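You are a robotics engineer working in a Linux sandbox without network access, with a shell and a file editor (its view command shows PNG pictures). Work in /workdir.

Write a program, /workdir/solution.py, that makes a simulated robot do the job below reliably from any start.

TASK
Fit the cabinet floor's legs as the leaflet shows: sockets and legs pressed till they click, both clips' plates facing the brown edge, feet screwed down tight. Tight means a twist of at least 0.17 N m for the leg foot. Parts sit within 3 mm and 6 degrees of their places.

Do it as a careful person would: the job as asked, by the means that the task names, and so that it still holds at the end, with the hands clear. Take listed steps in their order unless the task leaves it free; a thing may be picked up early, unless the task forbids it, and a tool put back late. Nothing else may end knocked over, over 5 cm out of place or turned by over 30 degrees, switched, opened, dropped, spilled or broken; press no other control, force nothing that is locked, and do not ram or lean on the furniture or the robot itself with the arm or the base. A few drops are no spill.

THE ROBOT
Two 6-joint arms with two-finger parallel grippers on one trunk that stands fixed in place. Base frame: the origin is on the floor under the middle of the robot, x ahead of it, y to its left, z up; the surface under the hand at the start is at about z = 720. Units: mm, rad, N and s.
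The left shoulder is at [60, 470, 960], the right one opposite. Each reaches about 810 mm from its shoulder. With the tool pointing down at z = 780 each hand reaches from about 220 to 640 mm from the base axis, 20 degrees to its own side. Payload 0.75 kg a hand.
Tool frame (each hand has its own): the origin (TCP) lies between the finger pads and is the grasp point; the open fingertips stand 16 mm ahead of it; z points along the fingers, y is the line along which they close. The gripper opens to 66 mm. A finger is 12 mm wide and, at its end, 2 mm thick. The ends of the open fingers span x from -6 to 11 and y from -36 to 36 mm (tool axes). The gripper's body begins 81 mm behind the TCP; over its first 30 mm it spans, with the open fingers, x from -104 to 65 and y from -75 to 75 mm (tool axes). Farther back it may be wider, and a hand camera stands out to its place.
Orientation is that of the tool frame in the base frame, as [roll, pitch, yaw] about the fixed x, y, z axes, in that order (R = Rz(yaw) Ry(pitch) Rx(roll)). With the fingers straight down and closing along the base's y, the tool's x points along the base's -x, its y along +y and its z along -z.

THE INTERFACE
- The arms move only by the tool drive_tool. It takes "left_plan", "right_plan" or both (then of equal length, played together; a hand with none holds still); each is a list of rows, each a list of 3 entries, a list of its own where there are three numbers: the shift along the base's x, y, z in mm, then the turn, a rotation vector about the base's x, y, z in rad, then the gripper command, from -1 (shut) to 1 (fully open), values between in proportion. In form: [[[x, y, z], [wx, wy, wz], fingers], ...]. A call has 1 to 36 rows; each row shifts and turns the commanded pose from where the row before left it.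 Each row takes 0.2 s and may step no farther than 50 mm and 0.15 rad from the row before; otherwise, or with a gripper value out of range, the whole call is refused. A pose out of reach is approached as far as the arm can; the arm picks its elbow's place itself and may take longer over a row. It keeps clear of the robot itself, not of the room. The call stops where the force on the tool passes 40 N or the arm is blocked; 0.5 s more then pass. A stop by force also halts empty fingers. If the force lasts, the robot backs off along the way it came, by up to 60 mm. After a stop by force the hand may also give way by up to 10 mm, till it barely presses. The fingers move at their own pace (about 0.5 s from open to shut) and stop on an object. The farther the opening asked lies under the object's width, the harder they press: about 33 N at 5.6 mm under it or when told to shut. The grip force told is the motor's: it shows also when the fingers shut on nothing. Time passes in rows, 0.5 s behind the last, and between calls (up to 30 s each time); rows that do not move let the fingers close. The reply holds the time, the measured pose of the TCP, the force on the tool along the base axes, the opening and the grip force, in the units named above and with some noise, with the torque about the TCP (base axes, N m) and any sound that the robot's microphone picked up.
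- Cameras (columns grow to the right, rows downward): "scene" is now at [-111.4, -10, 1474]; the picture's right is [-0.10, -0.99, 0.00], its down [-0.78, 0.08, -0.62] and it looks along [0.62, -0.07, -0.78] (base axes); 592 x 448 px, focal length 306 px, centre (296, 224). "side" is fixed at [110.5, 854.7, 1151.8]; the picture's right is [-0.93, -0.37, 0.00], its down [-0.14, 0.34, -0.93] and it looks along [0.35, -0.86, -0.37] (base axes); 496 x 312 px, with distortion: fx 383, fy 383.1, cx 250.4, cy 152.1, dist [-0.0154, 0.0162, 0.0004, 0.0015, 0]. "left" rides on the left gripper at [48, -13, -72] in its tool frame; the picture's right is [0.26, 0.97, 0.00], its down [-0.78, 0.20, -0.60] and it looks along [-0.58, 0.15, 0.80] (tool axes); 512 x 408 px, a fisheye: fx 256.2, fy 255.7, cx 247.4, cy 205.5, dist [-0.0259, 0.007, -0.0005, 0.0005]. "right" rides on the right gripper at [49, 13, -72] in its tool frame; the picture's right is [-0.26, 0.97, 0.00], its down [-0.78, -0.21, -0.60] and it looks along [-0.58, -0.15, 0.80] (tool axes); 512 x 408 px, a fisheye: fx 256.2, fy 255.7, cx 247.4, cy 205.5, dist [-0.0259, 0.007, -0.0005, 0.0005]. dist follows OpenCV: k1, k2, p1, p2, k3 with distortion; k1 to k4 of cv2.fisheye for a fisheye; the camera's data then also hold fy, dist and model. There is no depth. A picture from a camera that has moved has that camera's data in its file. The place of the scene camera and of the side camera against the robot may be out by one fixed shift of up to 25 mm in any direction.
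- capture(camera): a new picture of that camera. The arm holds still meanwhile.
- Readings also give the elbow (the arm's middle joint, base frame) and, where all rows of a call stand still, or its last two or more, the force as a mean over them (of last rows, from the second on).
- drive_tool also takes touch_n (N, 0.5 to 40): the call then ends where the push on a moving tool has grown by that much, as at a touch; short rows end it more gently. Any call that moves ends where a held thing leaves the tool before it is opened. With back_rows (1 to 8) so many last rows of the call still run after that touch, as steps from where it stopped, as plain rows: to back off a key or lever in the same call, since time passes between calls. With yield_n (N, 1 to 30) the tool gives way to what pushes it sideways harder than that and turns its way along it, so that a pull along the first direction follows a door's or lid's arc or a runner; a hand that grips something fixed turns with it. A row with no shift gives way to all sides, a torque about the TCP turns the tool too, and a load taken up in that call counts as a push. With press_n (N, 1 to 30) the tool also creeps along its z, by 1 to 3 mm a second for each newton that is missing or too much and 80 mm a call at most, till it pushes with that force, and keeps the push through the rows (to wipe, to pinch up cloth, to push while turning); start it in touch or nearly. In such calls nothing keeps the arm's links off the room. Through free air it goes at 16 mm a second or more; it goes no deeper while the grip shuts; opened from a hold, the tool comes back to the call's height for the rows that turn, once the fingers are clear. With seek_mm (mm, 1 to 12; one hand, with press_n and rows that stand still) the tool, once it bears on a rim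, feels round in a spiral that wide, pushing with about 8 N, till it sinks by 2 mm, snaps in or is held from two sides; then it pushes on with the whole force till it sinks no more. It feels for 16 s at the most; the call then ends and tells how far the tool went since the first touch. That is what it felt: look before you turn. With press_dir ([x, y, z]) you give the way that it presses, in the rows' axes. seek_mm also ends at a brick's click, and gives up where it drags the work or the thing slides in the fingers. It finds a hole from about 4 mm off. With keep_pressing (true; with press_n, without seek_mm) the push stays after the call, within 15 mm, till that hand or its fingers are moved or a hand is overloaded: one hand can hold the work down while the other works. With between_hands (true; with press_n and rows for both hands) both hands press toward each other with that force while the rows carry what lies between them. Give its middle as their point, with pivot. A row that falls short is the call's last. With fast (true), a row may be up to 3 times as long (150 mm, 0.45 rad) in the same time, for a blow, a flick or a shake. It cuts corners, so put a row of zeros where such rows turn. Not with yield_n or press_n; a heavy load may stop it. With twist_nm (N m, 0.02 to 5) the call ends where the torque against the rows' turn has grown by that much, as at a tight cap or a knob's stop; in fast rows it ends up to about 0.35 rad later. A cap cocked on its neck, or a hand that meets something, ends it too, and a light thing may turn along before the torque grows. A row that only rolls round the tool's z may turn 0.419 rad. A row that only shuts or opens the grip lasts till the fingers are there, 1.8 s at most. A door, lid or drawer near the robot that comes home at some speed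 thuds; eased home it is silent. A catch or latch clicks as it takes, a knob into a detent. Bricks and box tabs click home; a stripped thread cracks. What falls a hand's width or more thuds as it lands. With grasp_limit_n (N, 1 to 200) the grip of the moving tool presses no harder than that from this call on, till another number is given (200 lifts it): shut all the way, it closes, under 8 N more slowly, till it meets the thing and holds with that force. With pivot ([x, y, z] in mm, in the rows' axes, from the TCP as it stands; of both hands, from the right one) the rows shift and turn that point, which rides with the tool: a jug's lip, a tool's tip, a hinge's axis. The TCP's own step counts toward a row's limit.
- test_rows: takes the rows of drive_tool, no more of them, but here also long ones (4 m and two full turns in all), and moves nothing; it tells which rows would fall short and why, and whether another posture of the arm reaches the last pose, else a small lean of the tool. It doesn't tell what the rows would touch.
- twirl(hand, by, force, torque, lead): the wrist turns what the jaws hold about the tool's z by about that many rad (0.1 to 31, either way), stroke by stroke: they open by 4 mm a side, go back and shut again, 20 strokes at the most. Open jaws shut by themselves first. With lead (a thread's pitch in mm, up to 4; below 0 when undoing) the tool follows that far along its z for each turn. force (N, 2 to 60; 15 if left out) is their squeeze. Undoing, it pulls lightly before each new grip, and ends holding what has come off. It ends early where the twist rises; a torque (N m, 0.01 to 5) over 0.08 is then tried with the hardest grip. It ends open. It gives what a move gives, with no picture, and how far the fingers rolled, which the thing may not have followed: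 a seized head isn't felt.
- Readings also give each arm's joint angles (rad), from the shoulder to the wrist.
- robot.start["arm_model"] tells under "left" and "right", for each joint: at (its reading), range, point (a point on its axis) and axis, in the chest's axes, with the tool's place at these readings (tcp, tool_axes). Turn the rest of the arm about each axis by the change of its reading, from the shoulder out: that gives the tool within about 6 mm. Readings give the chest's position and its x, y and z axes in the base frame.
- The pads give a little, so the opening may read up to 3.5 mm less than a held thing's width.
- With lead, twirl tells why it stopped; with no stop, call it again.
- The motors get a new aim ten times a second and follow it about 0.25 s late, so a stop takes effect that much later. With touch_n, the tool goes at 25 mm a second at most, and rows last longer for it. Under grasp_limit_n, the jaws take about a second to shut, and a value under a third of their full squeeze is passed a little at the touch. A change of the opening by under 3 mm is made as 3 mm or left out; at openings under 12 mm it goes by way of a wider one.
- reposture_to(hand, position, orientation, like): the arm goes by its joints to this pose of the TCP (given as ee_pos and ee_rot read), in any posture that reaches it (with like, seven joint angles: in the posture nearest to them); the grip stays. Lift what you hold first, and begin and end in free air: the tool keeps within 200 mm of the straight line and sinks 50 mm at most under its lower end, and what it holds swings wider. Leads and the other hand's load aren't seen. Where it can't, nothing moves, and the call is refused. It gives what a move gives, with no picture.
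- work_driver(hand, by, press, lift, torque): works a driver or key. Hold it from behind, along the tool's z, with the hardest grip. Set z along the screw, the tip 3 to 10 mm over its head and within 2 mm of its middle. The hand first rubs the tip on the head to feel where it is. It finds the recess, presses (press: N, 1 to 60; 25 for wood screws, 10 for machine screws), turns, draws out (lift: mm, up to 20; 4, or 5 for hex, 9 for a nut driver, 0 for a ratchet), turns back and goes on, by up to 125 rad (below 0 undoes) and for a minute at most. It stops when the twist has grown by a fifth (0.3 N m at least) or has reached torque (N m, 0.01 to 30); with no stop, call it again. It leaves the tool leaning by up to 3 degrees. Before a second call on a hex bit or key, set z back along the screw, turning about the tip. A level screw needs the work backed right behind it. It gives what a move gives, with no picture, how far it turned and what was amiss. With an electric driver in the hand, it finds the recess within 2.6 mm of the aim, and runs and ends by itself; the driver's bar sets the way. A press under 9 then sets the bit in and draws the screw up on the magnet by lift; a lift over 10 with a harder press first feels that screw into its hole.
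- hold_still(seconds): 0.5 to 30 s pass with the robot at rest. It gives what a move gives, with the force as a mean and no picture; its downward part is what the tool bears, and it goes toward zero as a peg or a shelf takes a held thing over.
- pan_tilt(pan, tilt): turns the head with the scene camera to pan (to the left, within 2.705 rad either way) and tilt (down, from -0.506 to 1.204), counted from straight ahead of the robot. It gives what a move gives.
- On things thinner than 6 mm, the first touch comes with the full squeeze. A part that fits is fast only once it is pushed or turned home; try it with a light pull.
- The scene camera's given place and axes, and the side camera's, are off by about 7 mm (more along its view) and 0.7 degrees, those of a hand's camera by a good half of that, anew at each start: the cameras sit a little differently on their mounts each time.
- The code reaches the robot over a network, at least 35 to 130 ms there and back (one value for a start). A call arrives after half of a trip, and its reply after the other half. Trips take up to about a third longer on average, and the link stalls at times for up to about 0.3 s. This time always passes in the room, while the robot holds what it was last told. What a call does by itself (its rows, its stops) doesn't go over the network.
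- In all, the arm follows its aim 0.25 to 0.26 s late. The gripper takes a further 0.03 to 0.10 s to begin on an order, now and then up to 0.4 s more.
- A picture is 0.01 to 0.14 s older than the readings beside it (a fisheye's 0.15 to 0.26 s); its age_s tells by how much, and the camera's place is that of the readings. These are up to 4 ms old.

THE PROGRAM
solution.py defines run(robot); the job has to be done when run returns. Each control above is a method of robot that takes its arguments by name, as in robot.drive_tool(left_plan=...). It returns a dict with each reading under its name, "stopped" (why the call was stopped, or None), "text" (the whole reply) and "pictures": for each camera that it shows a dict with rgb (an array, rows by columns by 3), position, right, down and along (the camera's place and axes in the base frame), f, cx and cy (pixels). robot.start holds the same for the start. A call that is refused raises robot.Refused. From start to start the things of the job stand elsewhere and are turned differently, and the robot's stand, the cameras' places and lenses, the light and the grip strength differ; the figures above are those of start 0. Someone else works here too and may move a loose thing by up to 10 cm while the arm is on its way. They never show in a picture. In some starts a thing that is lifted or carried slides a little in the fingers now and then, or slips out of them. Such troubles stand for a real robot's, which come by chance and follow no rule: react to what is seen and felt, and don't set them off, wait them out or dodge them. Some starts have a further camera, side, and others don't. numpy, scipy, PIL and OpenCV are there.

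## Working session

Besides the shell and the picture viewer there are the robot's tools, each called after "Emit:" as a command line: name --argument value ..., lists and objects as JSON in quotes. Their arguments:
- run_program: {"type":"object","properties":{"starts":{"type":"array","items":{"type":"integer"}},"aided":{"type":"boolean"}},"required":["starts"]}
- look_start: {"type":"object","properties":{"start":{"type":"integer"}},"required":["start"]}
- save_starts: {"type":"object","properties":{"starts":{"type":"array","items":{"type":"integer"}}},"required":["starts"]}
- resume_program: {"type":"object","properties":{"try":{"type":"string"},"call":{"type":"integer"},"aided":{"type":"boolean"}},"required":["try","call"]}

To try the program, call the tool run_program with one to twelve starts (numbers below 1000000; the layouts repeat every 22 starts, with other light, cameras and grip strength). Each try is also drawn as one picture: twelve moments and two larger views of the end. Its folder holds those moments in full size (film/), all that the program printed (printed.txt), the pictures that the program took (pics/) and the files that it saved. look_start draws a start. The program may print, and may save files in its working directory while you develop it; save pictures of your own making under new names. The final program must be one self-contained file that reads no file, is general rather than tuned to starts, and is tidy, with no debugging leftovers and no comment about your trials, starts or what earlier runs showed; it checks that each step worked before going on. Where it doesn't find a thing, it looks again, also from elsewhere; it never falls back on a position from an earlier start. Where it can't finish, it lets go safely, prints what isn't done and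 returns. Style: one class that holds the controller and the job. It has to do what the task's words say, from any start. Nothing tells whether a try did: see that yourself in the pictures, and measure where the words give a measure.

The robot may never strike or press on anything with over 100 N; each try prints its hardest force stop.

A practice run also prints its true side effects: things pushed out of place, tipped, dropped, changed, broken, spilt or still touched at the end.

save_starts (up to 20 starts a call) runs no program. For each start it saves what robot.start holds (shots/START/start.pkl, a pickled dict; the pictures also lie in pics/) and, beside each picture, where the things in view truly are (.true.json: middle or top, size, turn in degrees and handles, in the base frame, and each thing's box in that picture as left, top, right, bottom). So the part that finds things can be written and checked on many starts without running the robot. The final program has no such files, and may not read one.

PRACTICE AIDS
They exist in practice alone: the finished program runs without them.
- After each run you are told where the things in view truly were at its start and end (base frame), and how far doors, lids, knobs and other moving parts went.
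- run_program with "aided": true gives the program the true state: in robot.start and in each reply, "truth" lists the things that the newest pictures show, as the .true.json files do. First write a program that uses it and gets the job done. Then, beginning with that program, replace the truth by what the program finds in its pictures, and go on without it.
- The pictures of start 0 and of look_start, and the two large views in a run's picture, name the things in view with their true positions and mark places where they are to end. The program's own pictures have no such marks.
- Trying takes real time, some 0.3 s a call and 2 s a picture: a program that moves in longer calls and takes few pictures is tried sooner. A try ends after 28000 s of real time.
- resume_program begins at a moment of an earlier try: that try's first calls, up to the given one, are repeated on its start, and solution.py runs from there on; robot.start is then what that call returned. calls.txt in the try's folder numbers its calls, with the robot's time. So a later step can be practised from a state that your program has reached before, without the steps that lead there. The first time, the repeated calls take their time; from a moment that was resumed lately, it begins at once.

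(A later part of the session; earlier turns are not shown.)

```bash
cd /workdir && wc -l src/*.py && ls dev
```

```text
  160 src/a_geom.py
  303 src/b_vision.py
  318 src/c_parts.py
  364 src/d_control.py
   92 src/e_stock.py
  121 src/f_plan.py
  406 src/g_job.py
 1764 total
body1.py
cal1.py
cal2.py
cal3.py
cal4.py
cover.py
d1.py
d2.py
d3.py
d4.py
d5.py
d6.py
e1.py
e10.py
e11.py
e12.py
e13.py
e14.py
e15.py
e16.py
e17.py
e2.py
e3.py
e4.py
e5.py
e6.py
e7.py
e8.py
e9.py
fing.py
fr1.py
fr2.py
fr3.py
full.py
full2.py
geo.py
geo2.py
gshape.py
j1.py
j2.py
j3.py
j4.py
j5.py
lib.py
mk.sh
mock.py
mont.py
p1.py
plot.py
r1.py
r2.py
r3.py
s1.py
s2.py
seek1.py
t1.py
t2.py
t3.py
t4.py
t5.py
u1.py
u2.py
u3.py
wrap.py
xbase.py
xtra.py
xvis.py
```

```bash
cd /workdir && cat src/g_job.py
```

```text
    # ------------------------------------------------------------ handling parts

    def pick(self, route):
        """Takes a part. Returns False if it turns out to lie otherwise than the plan assumed."""
        arm, part = route.arm, route.part
        kind, planned = part.kind, part.T
        self.park(self.other(arm))
        arm.grip = route.opening
        part.misses.append(planned @ route.grasp)
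        self.travel(arm, planned @ route.grasp @ pose(-STAND_OFF * Z))
        part.quality = min(part.quality, 1.)
        view = self.take_stock(arm)
        if not self.is_loose(part) or part.kind is not kind:
            self.last_seen = [planned[:3, 3]]
            return False
        if kind is SOCKET and not part.known:
            part.T = pose(part.T[:3, 3], swing(planned[:3, 2], part.T[:3, 2]) @ planned[:3, :3])
        fit = fit_pose([view], kind, part.T, [3, 3, 3, 4 * DEG, 4 * DEG, 4 * DEG], (8, 5, 3, 2, 2))
        if fit.score < 0.4:
            part.quality = 0.5
            return False
        part.T, part.quality = fit.T, max(part.quality, WELL_SEEN)
        goal, change = part.T @ route.grasp, difference(part.T, planned)
        if (norm(change[:3]) > 12 or norm(change[3:]) > 12 * DEG or np.isinf(self.strain(arm, goal))
                or self.room(self.obstacles(without=part), [goal, goal @ pose(-15 * Z)], route.opening).min() < -3):
            return False
        self.glide(arm, goal @ pose(-28 * Z))
        self.glide(arm, goal)
        if self.settle(arm, goal, 1.1, 3) > 6:
            self.let_go(arm, route.opening, 40)
            return False
        self.set_fingers(arm, 0, grasp_limit_n=200)
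        if not route.width - 4.5 < arm.opening < route.width + 2:
            part.quality = 0.5
            self.let_go(arm, route.opening)
            return False
        self.loose = [other for other in self.loose if other is not part]
        arm.held = altered(part, T=inverse(route.grasp), width=route.width, firm=route.firm, known=part.known * (kind is LEG),
                           clicked=False)
        self.glide(arm, shifted(self.tool(arm), 40 * Z))
        return True

    def let_go(self, arm, opening, back=STAND_OFF):
        """Opens the fingers and draws the hand back along them."""
        arm.held = None
        self.set_fingers(arm, opening)
        self.glide(arm, self.tool(arm) @ pose(-back * Z), 2)

    def check_hold(self, arm):
        """Takes a picture and finds how the held part lies in the fingers, where it may have slid."""
        view, held = self.look(arm), arm.held
        own, shape = altered(view, T=arm.mount), close_up(held.kind)
        spread = np.diag([4, 0.8, 4, 1.5 * DEG, 6 * DEG, 1.5 * DEG]) ** 2
        spread[3:, 3:] += np.outer(held.T[:3, 2], held.T[:3, 2]) * (6 * DEG * (held.kind is CLIP)) ** 2
        fit = fit_pose([own], shape, held.T, spread, (10, 7, 5, 3, 2, 2))
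        slides = [np.array([x, 0, z, 0, pitch * DEG, 0]) for x, z, pitch in product((-6, 0, 6), (-6, 0, 6), (-14, 0, 14))]
        rival = max((fit_pose([own], shape, nudged(held.T, slide), spread, (12, 8, 5, 3, 2, 2)) for slide in slides),
                    key=lambda fit: fit.score)
        fit = rival if rival.score > fit.score + 0.05 else fit
        if fit.score > 0.3:
            held.T = fit.T
        hide(view, apply(view.tool @ held.T, held.kind.skin[::2] * 1.04))
        return view

    def put_down(self, route):
        """Lays the held part on the floor."""
        arm, part = route.arm, route.arm.held
        self.travel(arm, shifted(route.goal @ inverse(part.T), 22 * Z))
        self.check_hold(arm)
        goal = route.goal @ inverse(part.T)
        self.glide(arm, shifted(goal, 4 * Z))
        self.settle(arm, shifted(goal, 4 * Z), 1.5, 2)
        self.glide(arm, shifted(goal, -0.5 * Z), 2)
        self.loose.append(loose_part(part.kind, self.tool(arm) @ part.T, 0.8, part.known))
        self.last_seen = [route.goal[:3, 3]]
        self.let_go(arm, part.width + 14)
        self.take_stock(arm)

    def find_pegs(self, arm):
        """Shows the held socket to the other hand's camera, side on against the white floor, to see where its pegs are."""
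        viewer, held, obstacles = self.other(arm), arm.held, self.obstacles()
        self.check_hold(arm)
        spins, best = np.array([spun(spin * DEG) for spin in FINE_ROUND]), (np.inf,)
        for spot, heading, slope in product(SPARE_SPOTS[:10], (90, 70, 50), (40, 55)):
            sight = pointing(arm.side * heading * DEG, slope * DEG)
            middle = apply(self.floor, spot) - sight[:, 2] * 70 / np.cos(slope * DEG)
            shown = pose(middle, turn(arm.side * heading * DEG * Z) @ turn((82 - slope) * DEG * Y)) @ spins @ inverse(held.T)
            axes = pointing(arm.side * heading * DEG, (slope - 16) * DEG)
            seeing = pose(middle - axes @ (viewer.mount[:3, 3] + 165 * viewer.mount[:3, :3] @ SIGHT), axes)
            costs = self.strain(arm, shown)
            cost = self.strain(viewer, seeing) + np.sort(costs)[5] + (spot[1] / 120) ** 2
            if cost < best[0] and self.room(obstacles, [seeing], FULL_OPENING)[0] > 10:
                best = cost, seeing, shown, costs
        if np.isinf(best[0]):
            raise RuntimeError("the socket can't be shown to the other hand")
        _, seeing, shown, costs = best
        costs = np.where(self.room(obstacles, shown, arm.opening, held) > 10, costs, np.inf)
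        preference = 0.3 * np.abs(self.posture(arm, shown)[:, 5] - arm.q[5])
        for attempt in range(4):
            choice = (costs + preference).argmin()
            if np.isinf(costs[choice]):
                break
            self.travel(arm, shown[choice])
            if attempt == 0:
                self.travel(viewer, seeing)
            view = self.look(viewer)
            pegs = sight_pegs(view, self.tool(arm) @ held.T)
            held.T = held.T @ spun(pegs.spin)
            if pegs.clear and pegs.doubt < 1.2 * DEG:
                held.known = 1.
                break
            line = np.einsum('nij,j->ni', shown[:, :3, :3], held.T[:3, 1])
            askew = np.arccos(np.abs(line @ unit(shown[choice][:3, 3] - view.T[:3, 3])))
            preference, costs[choice] = ((askew - 45 * DEG) / (15 * DEG)) ** 2, np.inf
        self.park(viewer)
        return held.known > 0

    # ------------------------------------------------------------ fitting

    def locate_floor(self, view):
        """The floor's pose as a picture shows it, or as last known. The floor may slide a little as it is worked on."""
        fit = self.sight_floor(view, rough=False)
        if fit.score < 0.6:
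            fit = max(fit, fit_pose([view], self.assembly(), self.floor, [10, 10, 3, DEG, DEG, 3 * DEG], (24, 16, 10, 6, 4, 3, 2)),
                      key=lambda fit: fit.score)
        if fit.score < 0.45 or fit.count < 25:
            return self.floor
        slide = difference(fit.T, self.floor) * [1, 1, 0, 0, 0, 1]
        if fit.score > 0.65 and norm(slide[:2]) + 150 * abs(slide[5]) > 3:
            self.floor = nudged(self.floor, slide)
        return fit.T

    def align(self, place, spin):
        """Hovers over a place, and returns the tool's pose at which the held part would be home."""
        arm, hover = place.arm, (place.kind.entry + 7) * Z
        goal = self.floor @ place.local @ spin @ inverse(arm.held.T)
        for _ in range(4):
            self.glide(arm, shifted(goal, hover), 2)
            floor = self.locate_floor(self.check_hold(arm))
            goal = floor @ place.local @ spin @ inverse(arm.held.T)
            if np.isinf(self.strain(arm, shifted(goal, hover))):
                return None
            change = difference(shifted(goal, hover), self.tool(arm))
            if norm(change[:3]) < 4 and norm(change[3:]) < 2.5 * DEG:
                break
        return goal

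    def height_over(self, arm, goal):
        """How far the held part is above where it would be with the tool at a goal."""
        return (self.tool(arm) @ arm.held.T - goal @ arm.held.T)[2, 3]

    def push(self, arm, goal, force):
        """Pushes the held part straight down from where it is, keeping it upright."""
        part = pose((self.tool(arm) @ arm.held.T)[:3, 3], (goal @ arm.held.T)[:3, :3])
        return self.bear(arm, part @ inverse(arm.held.T), -force * Z, part[:3, 3])

    def insert(self, place, spin):
        """Lowers the held part into its place. Returns the tool's pose at home, or None if the part doesn't go in."""
        arm, kind = place.arm, place.kind
        self.travel(arm, shifted(self.floor @ place.local @ spin @ inverse(arm.held.T), (kind.entry + 24) * Z), 0)
        for offset in ((0, 0), (0, 0), (0.9, 0), (-0.9, 0), (0, 0.9), (0, -0.9)):
            goal = self.align(place, spin)
            if goal is None:
                break
            goal = shifted(goal, [*offset, 0])
            self.home_in(arm, shifted(goal, (kind.entry + 2.5) * Z), apply(arm.held.T, kind.skin[:, 2].min() * Z))
            self.sink(arm, 7, 7)
            for hopeless in (2, -1.2):
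                if -2.7 < self.height_over(arm, goal) - kind.entry < hopeless:
                    self.sink(arm, 3, 3)
            if self.height_over(arm, goal) < kind.entry - 2.5:
                return goal
            self.push(arm, goal, 0)
        self.glide(arm, shifted(self.tool(arm), 25 * Z))
        return None

    def press_home(self, arm, goal):
        """Presses the held part down, harder and harder, till it clicks."""
        self.follow(arm, self.line(arm, shifted(goal, min(self.height_over(arm, goal), 5) * Z), 3))
        for force in (6, 11, 16, 21, 26, 30, 34):
            reply = self.push(arm, goal, force)
            clicked = 'snap' in (reply.get('heard') or '')
            if clicked or reply['stopped'] or self.height_over(arm, goal) < -5:
                break
        self.push(arm, goal, 0)
        return clicked

    def slide_down(self, arm, goal):
        """Slides the held clip down its leg till it is on the socket."""
        for height in (38, 26, 14, 5, 0.5):
            self.follow(arm, self.line(arm, shifted(goal, height * Z), 3))
            if self.height_over(arm, goal) > height + 6:
                return False
        return True

    def inspect(self, place):
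        """Takes a picture of a fitted part, and returns how it is off its place, in the floor's axes, or None."""
        view = self.look(place.arm)
        expected = self.locate_floor(view) @ place.local
        fit = fit_pose([view], close_up(place.kind), expected, [2, 2, 4, 3 * DEG, 3 * DEG, 6 * DEG], (10, 6, 4, 3, 2, 2))
        return difference(inverse(expected) @ fit.T, pose()) if fit.score > 0.3 else None

    def fit_held(self, place):
        """Fits the part in the hand to its place. Returns False if the part has to be taken anew."""
        arm, kind = place.arm, place.kind
        if kind is SOCKET and not arm.held.known and not self.find_pegs(arm):
            return False
        route = self.plan_fitting(arm.held, place)
        goal = route and self.insert(place, inverse(self.floor @ place.local) @ route.goal)
        if goal is None:
            return False
        if kind is FOOT:
            place.filled = True
            return True
        home = self.slide_down(arm, goal) if kind is CLIP else self.press_home(arm, goal)
        if not home:
            self.follow(arm, self.line(arm, shifted(goal, (kind.entry + 20) * Z), 3))
            return False
        place.filled = place.done = True
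        self.let_go(arm, arm.held.width + 13, 70 if kind is CLIP else STAND_OFF)
        if kind is CLIP:
            self.square_clip(place)
        else:
            self.inspect(place)
        return True

    # ------------------------------------------------------------ screwing

    def sweep(self, place, hold):
        """The headings of the foot between which a hold can turn it clockwise in one stroke."""
        arm, middle = place.arm, self.floor @ place.local
        radial = heading_of(middle[:3, 3] - arm.shoulder) - heading_of(middle[:, 0]) - heading_of(hold[:, 1]) + np.pi / 2
        angles = radial + np.arange(90, -91, -5) * DEG
        poses = np.array([middle @ spun(angle) @ hold for angle in angles])
        fine = (self.room(self.obstacles(without=place), poses, FULL_OPENING) > 2) & (self.strain(arm, poses) < 1.5)
        fine &= self.strain(arm, shifted(poses, FOOT.entry * Z)) < 1.5
        runs = np.split(angles, np.flatnonzero(np.diff(fine)) + 1)[int(not fine[0])::2]
        return max(((run[0], run[-1]) for run in runs), key=lambda ends: ends[0] - ends[1], default=(0, 0))

    def orbit(self, arm, axis, hold, start, end, sink=0., step=0.1, **options):
        """Takes the tool round the z of a pose."""
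        count = int(abs(end - start) / step) + 1
        poses = [axis @ pose(-sink * share * Z) @ spun(start + (end - start) * share) @ hold
                 for share in np.arange(1, count + 1) / count]
        return self.follow(arm, self.posture(arm, np.array(poses)), **options)

    def sight_foot(self, place, foot):
        """Takes a picture, and returns the pose of a foot that stands in its leg and its height above its seat."""
        view = self.look(place.arm)
        fit = fit_pose([view], FOOT, foot, [2, 2, 3, DEG, DEG, DEG], (12, 8, 5, 3, 2, 2))
        foot = fit.T if fit.score > 0.4 else foot
        hide(view, apply(foot, FOOT.skin[::2] * 1.04))
        seat = self.locate_floor(view) @ place.local
        offset = apply(inverse(seat), foot[:3, 3])
        return seat @ pose(offset * [0.6, 0.6, 1]), offset[2]

    def stroke(self, arm, foot, hold, first, last, gently):
        """Grips the foot, turns it, lets go and turns back. Returns the angle turned and whether the twist ended it."""
        upright, start = hold[2, 2] < -0.999, foot @ spun(first) @ hold
        error = difference(self.tool(arm), start)
        if (norm(error[:2]) if upright else abs(error[:3] @ start[:3, 1])) > 0.9 or norm(error[:3]) > 2.2:
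            self.home_in(arm, start, apply(inverse(hold), 8 * Z), 0.6, 5)
        axis = self.tool(arm) @ inverse(spun(first) @ hold) if upright else foot
        self.set_fingers(arm, 0, grasp_limit_n=20)
        if abs(arm.opening - 48.5) > 3:
            raise RuntimeError('the foot is not where it should be')
        grip = inverse(axis @ spun(first)) @ self.tool(arm)
        reply = self.orbit(arm, axis, grip, first, last, LEAD * (first - last), 0.05 if gently else 0.1, twist_nm=TIGHT)
        angle = wrap(-heading_of((inverse(axis @ spun(first)) @ self.tool(arm) @ inverse(grip))[:, 0]) - 1.5) + 1.5
        self.set_fingers(arm, 62)
        self.orbit(arm, shifted(axis, -LEAD * angle * Z), hold, first - angle, first, rest=2)
        return angle, bool(reply['stopped'])

    def screw_down(self, place):
        """Turns a foot that stands in its leg, stroke by stroke, till it is down and tight."""
        arm, holds = place.arm, [grasp(8, 0, lean * DEG, PAD * [lean > 0, 1, 1]) for lean in range(0, 46, 5)]
        sweeps = [self.sweep(place, hold) for hold in holds]
        choice = np.argmax([first - last - 7.5 * DEG * k for k, (first, last) in enumerate(sweeps)])
        (first, last), hold = sweeps[choice], holds[choice]
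        foot, turned, stops = self.floor @ place.local @ pose(LEAD * THREAD * Z), 0, 0
        self.let_go(arm, FULL_OPENING, 35)
        self.travel(arm, foot @ spun(first) @ hold @ pose(-35 * Z), 1)
        self.glide(arm, foot @ spun(first) @ hold, 2)
        for _ in range(int(2 * THREAD / max(first - last, 0.5))):
            foot, height = self.sight_foot(place, foot)
            if stops >= (2 if turned > 0.96 * THREAD else 4):
                place.done = height < 3.5
                break
            angle, stopped = self.stroke(arm, foot, hold, first, last, turned + first - last > 0.9 * THREAD)
            stops = 0 if not stopped else stops + 1 if angle < 25 * DEG else 1
            foot, turned = shifted(foot, -LEAD * angle * Z), turned + angle
        self.let_go(arm, FULL_OPENING, 45)

    # ------------------------------------------------------------ turning the clips

    def sight_clip(self, place):
        """Takes a picture, and returns a fitted clip's place and how far the clip is turned from it (None if unseen)."""
        view = self.look(place.arm)
        seat = self.locate_floor(view) @ place.local
        spread = [1, 1, 1.5, 1.5 * DEG, 1.5 * DEG, 8 * DEG]
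        fit = max((fit_pose([view], CLIP, seat @ spun(spin * DEG), spread, (8, 5, 3, 2, 2)) for spin in range(-40, 41, 8)),
                  key=lambda fit: fit.score)
        spin = heading_of((inverse(seat) @ fit.T)[:, 0])
        return pose(fit.T[:3, 3], seat[:3, :3]), spin if fit.score > 0.4 else None

    def square_clip(self, place):
        """Turns a fitted clip by its plate till that faces the brown edge. Returns whether it does."""
        arm, hold = place.arm, PLATE @ grasp(1, 0, 35 * DEG)
        self.park(self.other(arm))
        arm.grip = 56
        self.travel(arm, self.floor @ place.local @ hold @ pose(-35 * Z))
        for attempt in range(4):
            seat, spin = self.sight_clip(place)
            if spin is None or abs(spin) < 2.5 * DEG or attempt == 3:
                break
            self.glide(arm, seat @ spun(spin) @ hold @ pose(-20 * Z))
            self.glide(arm, seat @ spun(spin) @ hold)
            self.home_in(arm, seat @ spun(spin) @ hold, PAD)
            self.set_fingers(arm, 0, grasp_limit_n=8)
            self.orbit(arm, seat, inverse(seat @ spun(spin)) @ self.tool(arm), spin, 0, step=0.02, rest=2)
            self.let_go(arm, 56, 35)
        return spin is not None and abs(spin) < 5 * DEG

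    # ------------------------------------------------------------ the job

    def advance(self, place):
        """Takes one step toward filling a place. Returns False if no way is left."""
        kind = place.kind
        holder = next((arm for arm in self.arms if arm.held), None)
        if place.filled:
            self.screw_down(place)
        elif holder:
            if not (holder is place.arm and self.fit_held(place)):
                route = self.plan_put(holder, holder.held, place)
                if route is None:
                    return False
                self.put_down(route)
        else:
            self.clear_doubts()
            if self.shortfall([kind]):
                self.search([kind])
            route = self.plan_next(place)
            if route is None:
                return False
            if kind is LEG and route.part.known < SURE:
                self.examine(route.part, route.part.looks)
                route.part.looks += 1
            else:
                self.pick(route)
        return True

    def recover(self):
        """Brings the hands into the open after a setback."""
        for arm in self.arms:
            if not arm.parked:
                if not arm.held:
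                    self.set_fingers(arm, FULL_OPENING)
                self.glide(arm, shifted(self.tool(arm), 45 * Z))

    def set_up(self):
        for arm in self.arms:
            self.park(arm)
        if not self.find_floor():
            return False
        for arm in self.arms:
            self.park(self.other(arm))
            if not self.calibrate(arm):
                return False
        self.search(thorough=True)
        return True

    def persist(self, place, step):
        """Repeats a step of the work on a place till the place is done or no way is left."""
        for _ in range(24):
            try:
                if place.done or not step(place):
                    break
            except (RuntimeError, self.robot.Refused) as setback:
                print(f'Setback: {setback}.')
                self.recover()
        return place.done

    def finish_clip(self, place):
        place.done = self.square_clip(place)
        return False

    def stand_down(self):
        """Lays down whatever is still held and parks the arms."""
        for arm in self.arms:
            if arm.held:
                spot = apply(self.floor, -(self.tool(arm)[2, :3] @ apply(arm.held.T, arm.held.kind.skin).T).min() * Z)
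                self.travel(arm, pose(spot + 25 * Z, self.tool(arm)[:3, :3]))
                self.glide(arm, pose(spot, self.tool(arm)[:3, :3]), 2)
                self.let_go(arm, FULL_OPENING)
            self.park(arm)

    def run(self):
        if self.set_up() and all(self.persist(place, self.advance) for place in self.places):
            for place in self.places:
                if place.kind is CLIP:
                    place.done = False
                    self.persist(place, self.finish_clip)
        self.stand_down()
        left = [place.kind.name for place in self.places if not place.done]
        print('Not done: ' + ', '.join(left) if left else 'All parts are fitted.')
```

```bash
cd /workdir && cat src/d_control.py
```

```text
# ---------------------------------------------------------------- the controller and the job

FLOOR_Z = 750.
FULL_OPENING, STAND_OFF = 66., 55.
WELL_SEEN, SURE = 1.15, 0.45
LEAD, THREAD, TIGHT = 3 / (2 * np.pi), 3.45 * 2 * np.pi, 0.27
SIGHT = unit([0, -0.37, 1])
RUN_UP = np.array([0.7, 2.3, 1.2, 0.8, 1.3, 0.9]) * DEG
HOME = np.array([0.35, -0.55, 1.75, 0, 1.6, 0])
SURVEYS = (((-150, 100, 0), (-150, 400, 0), (-80, 520, 90), (130, 500, 90), (170, 330, 0), (0, 400, -90), (0, 250, -90),
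            (20, 90, 0)),
           ((40, 60, -45), (-170, 40, 0), (-170, 250, 20), (-130, 470, 0), (20, 520, 0), (0, 330, 0), (190, 470, 0),
            (170, 270, -60)))
SPARE_SPOTS = [np.array([x, y, 0.]) for x in (-65, -15, 35) for y in (-80, -40, 0, 40, 80)]


class LegFitter:

    def __init__(self, robot):
        self.robot = robot
        self.arms = [self.make_arm('left', 1), self.make_arm('right', -1)]
        self.floor = self.rough_floor = None
        self.sightings, self.calibration = [], np.zeros(30)
        self.leaflet, self.loose, self.last_seen = None, [], []
        self.places = [Record(kind=kind, hole=hole, local=pose(HOLES[hole] + kind.seat * Z), arm=self.arms[hole % 2],
                              filled=False, done=False)
                       for kind in KINDS for hole in (3, 1, 2, 0) if kind is not CLIP or HOLES[hole, 0] < 0]
        self.take_in(robot.start)

    def make_arm(self, name, side):
        start = self.robot.start
        shoulder = np.round(np.add(start['arm_model'][name]['point'][1], start['chest position']))
        camera = Rotation.from_matrix([[0.256 * side, -0.776, -0.5765], [0.9667, 0.2055 * side, 0.1527 * side],
                                       [0, -0.5963, 0.8028]]).as_matrix()
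        mount = pose([48.8, -13 * side, -72.1], camera)
        return Record(name=name, side=side, shoulder=shoulder, mount=mount, nominal_mount=mount, fingers=None,
                      offsets=np.zeros(6), lead=np.zeros(6), grip=FULL_OPENING, held=None, parked=False, whites=[])

    # ------------------------------------------------------------ moving

    def take_in(self, reply):
        for arm in self.arms:
            axes = Rotation.from_euler('xyz', reply[arm.name + '_ee_rot']).as_matrix()
            arm.q = solve(arm.shoulder, pose(reply[arm.name + '_ee_pos'], axes))
            arm.force = np.array(reply[arm.name + '_ft_force'], float)
            arm.opening = float(reply[arm.name + '_opening'])
        return reply

    def tool(self, arm):
        """Where the tool truly is, as far as the calibration knows."""
        return forward(arm.shoulder, arm.q + arm.offsets)

    def posture(self, arm, T):
        """The joint readings at which the tool has this pose."""
        return solve(arm.shoulder, T) - arm.offsets

    def strain(self, arm, T):
        """How awkward a tool pose is for the arm (for each of an array of them); inf where it must not go."""
        q, span = self.posture(arm, T), norm(wrist_span(arm.shoulder, T))
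        slack = np.stack([(594 - span) / 40, (span - 200) / 60, (q[..., 4] - 0.24) / 0.3, (2.3 - np.abs(q[..., 3])) / 0.8,
                          (q - JOINT_LOW).min(-1) / 0.3, (JOINT_HIGH - q).min(-1) / 0.3])
        return np.where(slack.min(0) < 0, np.inf, (np.maximum(1 - slack, 0) ** 2).sum(0))

    def drive(self, arm, rows, **options):
        arm.parked = False
        for first in range(0, len(rows), 36):
            before = self.tool(arm)
            reply = self.take_in(self.robot.drive_tool(**{arm.name + '_plan': rows[first:first + 36]}, **options))
            if arm.held and 'snap' in (reply.get('heard') or ''):
                arm.held.clicked = True
            if arm.held and (arm.opening < arm.held.width - 8 or 'left the tool' in (reply['stopped'] or '')):
                self.last_seen, name = [self.tool(arm)[:3, 3], before[:3, 3]], arm.held.kind.name
                arm.held, arm.lead = None, np.zeros(6)
                raise RuntimeError(f'the {name} slipped out of the fingers')
            if reply['stopped']:
                break
        return reply

    def rows_between(self, arm, aim, goal, count=1):
        """Rows, count or more, that take the commanded joints straight from one aim to another."""
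        while True:
            poses = [forward(arm.shoulder, q) for q in np.linspace(aim, goal, count + 1)]
            steps = np.array([difference(b, a) for a, b in zip(poses, poses[1:])])
            excess = max(norm(steps[:, :3]).max() / 36, norm(steps[:, 3:]).max() / 0.13,
                         np.abs(goal - aim).max() / count / 0.13)
            if excess <= 1:
                return [[s[:3].tolist(), s[3:].tolist(), arm.grip / FULL_OPENING * 2 - 1] for s in steps]
            count = int(count * excess) + 1

    def still(self, arm, count=1):
        return [[[0, 0, 0], [0, 0, 0], arm.grip / FULL_OPENING * 2 - 1]] * count

    def follow(self, arm, postures, rest=1, **options):
        """Drives through postures, with each joint's command leading it by its play and its droop."""
        start, lead = arm.q, np.clip(arm.lead, -PLAY, PLAY)
        reached, aim, rows = start, self.aim_of(arm), []
        for q in postures:
            moves = np.abs(q - reached) > 0.04 * DEG
            lead, reached = np.where(moves, np.sign(q - reached) * PLAY, lead), np.where(moves, q, reached)
            goal = reached - droop(arm.shoulder, q) + lead
            rows += self.rows_between(arm, aim, goal)
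            aim = goal
        reply = self.drive(arm, rows + self.still(arm, rest), **options)
        went = (np.abs(arm.q - start) > 0.25 * DEG) & (np.sign(arm.q - start) == np.sign(lead))
        lead = np.where(went, lead, np.clip(aim - arm.q + droop(arm.shoulder, arm.q), -PLAY, PLAY))
        arm.lead = np.zeros(6) if reply['stopped'] else lead
        return reply

    def aim_of(self, arm):
        """The joints' present commands."""
        return arm.q - droop(arm.shoulder, arm.q) + arm.lead

    def steer(self, arm, stages, rest=1, **options):
        """Takes the joints' commands through stages, each an aim and the least number of rows to it. For use in touch."""
        aim, rows = self.aim_of(arm), []
        for goal, count in stages:
            rows += self.rows_between(arm, aim, goal, count)
            aim = goal
        reply = self.drive(arm, rows + self.still(arm, rest), **options)
        arm.lead = np.zeros(6) if reply['stopped'] else aim - arm.q + droop(arm.shoulder, arm.q)
        return reply

    def bear(self, arm, goal, force, at, count=3):
        """Aims at a pose while pushing at a point: each joint's command leads by as much as the force bends it."""
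        q = self.posture(arm, goal)
        lead = bend(arm.shoulder, q, force, at)
        return self.steer(arm, [(q - droop(arm.shoulder, q) + lead + PLAY * np.tanh(lead / PLAY), count)], 2)

    def home_in(self, arm, goal, tip, within=0.5, tries=7):
        """Comes down to a pose with slow run-ups, till a point of the tool is close to its mark.

        Each joint arrives the way it turns in a descent, so that the tool can go on down without swerving.
        """
        q = self.posture(arm, goal)
        way = np.where(self.posture(arm, shifted(goal, -Z)) < q, -1, 1)
        aim = q - droop(arm.shoulder, q) + way * PLAY
        for attempt in range(tries):
            back = aim - way * RUN_UP
            self.steer(arm, [(np.where(np.arange(6) == 1, back, self.aim_of(arm)), 2), (back, 2), (aim, 9)])
            error = apply(self.tool(arm), tip) - apply(goal, tip)
            if (norm(error[:2]) < within + 0.06 * attempt and abs(error[2]) < 1.4
                    and norm(difference(self.tool(arm), goal)[3:]) < 0.8 * DEG):
                break
            aim = aim + max(0.85 ** (attempt + 1), 0.6) * (q - arm.q)

    def sink(self, arm, by, rows):
        """Lowers the commands, and with them the tool or its push."""
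        q = self.posture(arm, shifted(self.tool(arm), -by * Z))
        return self.steer(arm, [(q - droop(arm.shoulder, q) + arm.lead, rows)])

    def feel_in(self, arm):
        """Pushes straight down, feeling round for the hole if the held part lands on its rim."""
        self.drive(arm, self.still(arm, 3), press_n=12, seek_mm=4, press_dir=[0, 0, -1])
        arm.lead = np.zeros(6)

    def line(self, arm, goal, step=10.):
        """Postures along the straight way to a pose."""
        start = self.tool(arm)
        way = difference(goal, start)
        count = int(max(norm(way[:3]), norm(way[3:]) * 200) / step) + 1
        return self.posture(arm, np.array([nudged(start, way * (k + 1) / count) for k in range(count)]))

    def glide(self, arm, goal, rest=1):
        return self.follow(arm, self.line(arm, goal), rest)

    def obstacles(self, without=None, hand=None):
        """All that the hand must keep clear of, but for one part or place; hand is the other tool's pose."""
        bodies = [(TRUNK, pose()), (BENCH, self.floor), ([self.leaflet.solid], self.floor @ self.leaflet.local)]
        bodies += [] if hand is None else [(HAND_SPACE, hand)]
        bodies += [(place.kind.solids, self.floor @ place.local) for place in self.places
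                   if place.filled and place is not without]
        return solid_set(bodies + [(part.kind.solids, part.T) for part in self.loose if part is not without])

    def room(self, obstacles, poses, opening, load=None):
        """The spare room around the hand, and what it holds, at each of some tool poses."""
        points, needed = hand_points(opening)
        if load is not None:
            points = np.r_[points, apply(load.T, load.kind.skin)]
            needed = np.r_[needed, np.zeros(len(load.kind.skin))]
        poses = np.asarray(poses)
        placed = points @ poses[:, :3, :3].transpose(0, 2, 1) + poses[:, None, :3, 3]
        return np.concatenate([(distances(obstacles, batch.reshape(-1, 3)).reshape(len(batch), -1) - needed).min(1)
                               for batch in np.array_split(placed, len(placed) // 12 + 1)])

    def travel(self, arm, goal, rest=2):
        """Goes to a pose in the open, lifting the arm at the shoulder no more than the way needs."""
        ends = np.array([arm.q, goal if np.ndim(goal) == 1 else self.posture(arm, goal)])
        obstacles, best = self.obstacles(hand=self.tool(self.other(arm))), (-np.inf, None)

        def tools(postures):
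            return [forward(arm.shoulder, q + arm.offsets) for q in postures]

        def room_at(postures):
            return self.room(obstacles, tools(postures), max(arm.opening, arm.grip), arm.held).min()

        where = np.array([T[:3, 3] - arm.shoulder for T in tools(ends)])
        wanted = np.array([min(room_at([q]) - 1, 18) for q in ends])
        for rise in (0, 25, 50, 75, 100, 130, 170, 220):
            lifted = ends.copy()
            lifted[:, 1] -= np.maximum(where[:, 2].min() + rise - where[:, 2], 0) / norm(where[:, :2])
            count = int(np.abs(lifted[1] - lifted[0]) @ [500, 500, 400, 150, 200, 100] / 20) + 2
            spare = min(room_at(np.linspace(ends[0], lifted[0], 6)) - wanted[0],
                        room_at(np.linspace(ends[1], lifted[1], 6)) - wanted[1],
                        room_at(np.linspace(*lifted, count)) - (wanted.min() if count < 5 else 16))
            if spare > best[0]:
                best = spare, lifted
            if spare >= 0:
                break
        way = [q for q, end in zip(best[1], ends) if norm(q - end) > 0.01 for _ in range(2)]
        if self.follow(arm, way + [ends[1]], rest)['stopped']:
            raise RuntimeError(f'the {arm.name} arm was stopped on its way')

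    def settle(self, arm, goal, within=0.8, tries=5):
        """Corrects the tool's pose till it is close to the goal. Returns how far off it stays."""
        q = self.posture(arm, goal)
        for attempt in range(tries + 1):
            error = difference(self.tool(arm), goal)
            error = np.hypot(norm(error[:3]), 60 * norm(error[3:]))
            if error < within or attempt == tries:
                return error
            self.follow(arm, [q])

    def set_fingers(self, arm, opening, **options):
        arm.grip = float(np.clip(opening, 0, FULL_OPENING))
        return self.drive(arm, self.still(arm), **options)

    def park(self, arm):
        if not arm.parked:
            home, arm.grip = HOME * [arm.side, 1, 1, 1, 1, 1], FULL_OPENING
            self.follow(arm, [home], rest=0) if self.floor is None else self.travel(arm, home, rest=0)
            arm.parked = True

    def other(self, arm):
        return self.arms[arm.side > 0]

    # ------------------------------------------------------------ seeing

    def look(self, arm):
        """A picture from the hand's camera, with the fingers masked out."""
        view = make_view(self.robot.capture(camera=arm.name)['pictures'][arm.name])
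        view.q, view.tool = arm.q, self.tool(arm)
        view.T = view.tool @ arm.mount
        view.bare = view.clear.copy()
        for side in (1, -1):
            for corners in finger_hulls(arm.opening, side):
                hide(view, apply(view.tool, corners))
        return view

    def find_mount(self, arm, view):
        """Finds how the camera sits on the hand from where it sees the open fingers."""
        shape = Record(outline=finger_outline, opening=arm.opening)
        bare = altered(view, clear=view.bare, T=arm.mount)
        spread = [6, 6, 6, 0.5 * DEG, 0.5 * DEG, 0.5 * DEG]
        fits = [fit_pose([bare], shape, pose((np.array(at) - 1) * 5.), spread, (12, 8, 5, 3, 2, 2), pose())
                for at in np.ndindex(3, 3, 3)]
        return max(fits, key=lambda fit: fit.score)

    def assembly(self):
        return floor_shape([(place.kind, place.local) for place in self.places if place.done])

    def sight_floor(self, view, rough):
        """The floor's pose as this picture shows it."""
        shape = self.assembly()
        if not rough:
            return fit_pose([view], shape, self.floor, [4, 4, 4, DEG, DEG, DEG], (6, 4, 3, 2, 2))
        found = search_floor(view, self.floor, 60, np.arange(-9, 10, 3) * DEG)
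        spread = [30, 30, 30, 6 * DEG, 6 * DEG, 6 * DEG]
        fits = [fit_pose([view], shape, start, spread, (reach, reach, 10, 7, 5, 3, 2, 2))
                for start in (found, self.floor) for reach in (10, 20)]
        return max(fits, key=lambda fit: fit.agrees.sum())

    def note_sighting(self, arm, view, fit):
        """Keeps a sight of the floor for the calibration, weighted by how well it fixes each direction."""
        lever = np.eye(6)
        lever[:3, 3:] = np.cross(fit.T[:3, 3] - view.T[:3, 3], np.eye(3))
        unmodelled = lever @ np.diag([0.7] * 3 + [0.15 * DEG] * 3) ** 2 @ lever.T
        covariance = np.linalg.inv(fit.information + np.diag([1e-3] * 3 + [50] * 3)) + unmodelled
        self.sightings.append(Record(arm=arm, q=view.q, seen=inverse(view.T) @ fit.T,
                                     weight=np.linalg.inv(np.linalg.cholesky(covariance))))

    def adjust(self):
        """Fits the floor's pose, the joints' offsets and the cameras' mounts to all sightings."""
        spread = np.r_[15, 15, 1.5, 1e-6, 1e-6, 3 * DEG, ([2 * DEG] * 6 + [5] * 3 + [0.4 * DEG] * 3) * 2]

        def misfits(x):
            values = (x * spread).reshape(5, 6)
            self.floor, errors = nudged(self.rough_floor, values[0]), [x]
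            for arm, offsets, mount in zip(self.arms, values[1::2], values[2::2]):
                arm.offsets, arm.mount = offsets, nudged(arm.nominal_mount, mount)
                if arm.fingers is not None:
                    errors.append(difference(arm.mount @ arm.fingers, pose()) / ([0.3] * 3 + [0.6 * DEG] * 3))
            for s in self.sightings:
                floor = forward(s.arm.shoulder, s.q + s.arm.offsets) @ s.arm.mount @ s.seen
                errors.append(s.weight @ difference(floor, self.floor))
            return np.concatenate(errors)

        self.calibration = least_squares(misfits, self.calibration, loss='soft_l1', f_scale=2., xtol=1e-4).x
        return misfits(self.calibration)

    def find_floor(self):
        """Finds the floor roughly with the scene camera, turning the head if need be."""
        level = pose([480, 0, FLOOR_Z])
        for pan, tilt in ((0, 0.95), (0.3, 0.8), (-0.3, 0.8)):
            self.robot.pan_tilt(pan=pan, tilt=tilt)
            view = make_view(self.robot.capture(camera='scene')['pictures']['scene'])
            found = search_floor(view, level, 200, np.arange(-24, 25, 3) * DEG)
            fit = fit_pose([view], floor_shape(), found, [20, 20, 20, 0.7 * DEG, 0.7 * DEG, 3 * DEG], (6, 4, 3, 2, 2))
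            if fit.score > 0.35:
                self.rough_floor = self.floor = pose([*fit.T[:2, 3], FLOOR_Z]) @ spun(heading_of(fit.T[:, 0]))
                self.find_leaflet(view, fit.T)
                return True
        return False

    def find_leaflet(self, view, floor):
        """Notes where the leaflet leans behind the floor; unless it is seen, a wider space is kept clear."""
        starts = [pose([172, y, -25], turn(-60 * DEG * Y)) for y in range(-80, 81, 16)]
        best = max((fit_pose([view], LEAFLET, floor @ start, [6, 12, 3, DEG, DEG, DEG], (5, 3, 2)) for start in starts),
                   key=lambda fit: fit.score)
        seen = best.score > 0.45
        half = 216 if seen else 280
        self.leaflet = Record(solid=block([-8, -half, -60], [305, half, 6]),
                              local=inverse(floor) @ best.T if seen else starts[5])

    def calibrate(self, arm):
        """Looks at the floor from several postures to learn how the arm's readings are off."""
        good = 0
        for x, y, z, heading, lean in ((-50, 110, 110, -20, 0), (-60, 90, 70, 25, 25), (-70, 130, 60, -80, 35),
                                       (0, 140, 60, -20, 35), (-60, 150, 50, 70, 10), (-50, 100, 50, -110, 15),
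                                       (10, 170, 90, -45, 25), (-90, 170, 45, 20, 45), (-80, 150, 130, -30, 0),
                                       (-100, 130, 80, 0, 15), (-70, 180, 80, -60, 10)):
            goal = self.floor @ pose([x, y * arm.side, z], pointing(heading * arm.side * DEG, lean * DEG))
            if np.isinf(self.strain(arm, goal)) or good >= 7:
                continue
            self.travel(arm, goal)
            view = self.look(arm)
            if arm.fingers is None:
                fingers = self.find_mount(arm, view)
                if fingers.score > 0.6:
                    arm.fingers = inverse(arm.mount) @ fingers.T
            fit = self.sight_floor(view, rough=good < 3)
            if fit.score > 0.5 and fit.count > 80:
                good += 1
                self.note_sighting(arm, view, fit)
                self.adjust()
                arm.whites.append(white_of(view, fit.T))
        return good >= 4 and arm.fingers is not None

    def vantage(self, arm, target, distance, headings, leans, along):
        """The least awkward tool pose from which the camera sees a point above the fingers, or None.

        The first heading and lean are preferred, and so is a sight along a given line.
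        """
        sight = arm.mount[:3, :3] @ SIGHT
        options = [(pointing(heading, lean), 0.3 * abs(wrap(heading - headings[0])) + 0.5 * abs(lean - leans[0]))
                   for heading in headings for lean in leans]
        poses = np.array([pose(target - axes @ (arm.mount[:3, 3] + distance * sight), axes) for axes, _ in options])
        costs, obstacles = self.strain(arm, poses) + [cost for _, cost in options], self.obstacles()
        if along is not None:
            costs -= 8 * np.minimum(np.abs(poses[:, :3, :3] @ sight @ along), 0.7)
        for k in np.argsort(costs)[:np.isfinite(costs).sum()]:
            if self.room(obstacles, [poses[k]], FULL_OPENING)[0] > 12:
                return poses[k]
        return None
```

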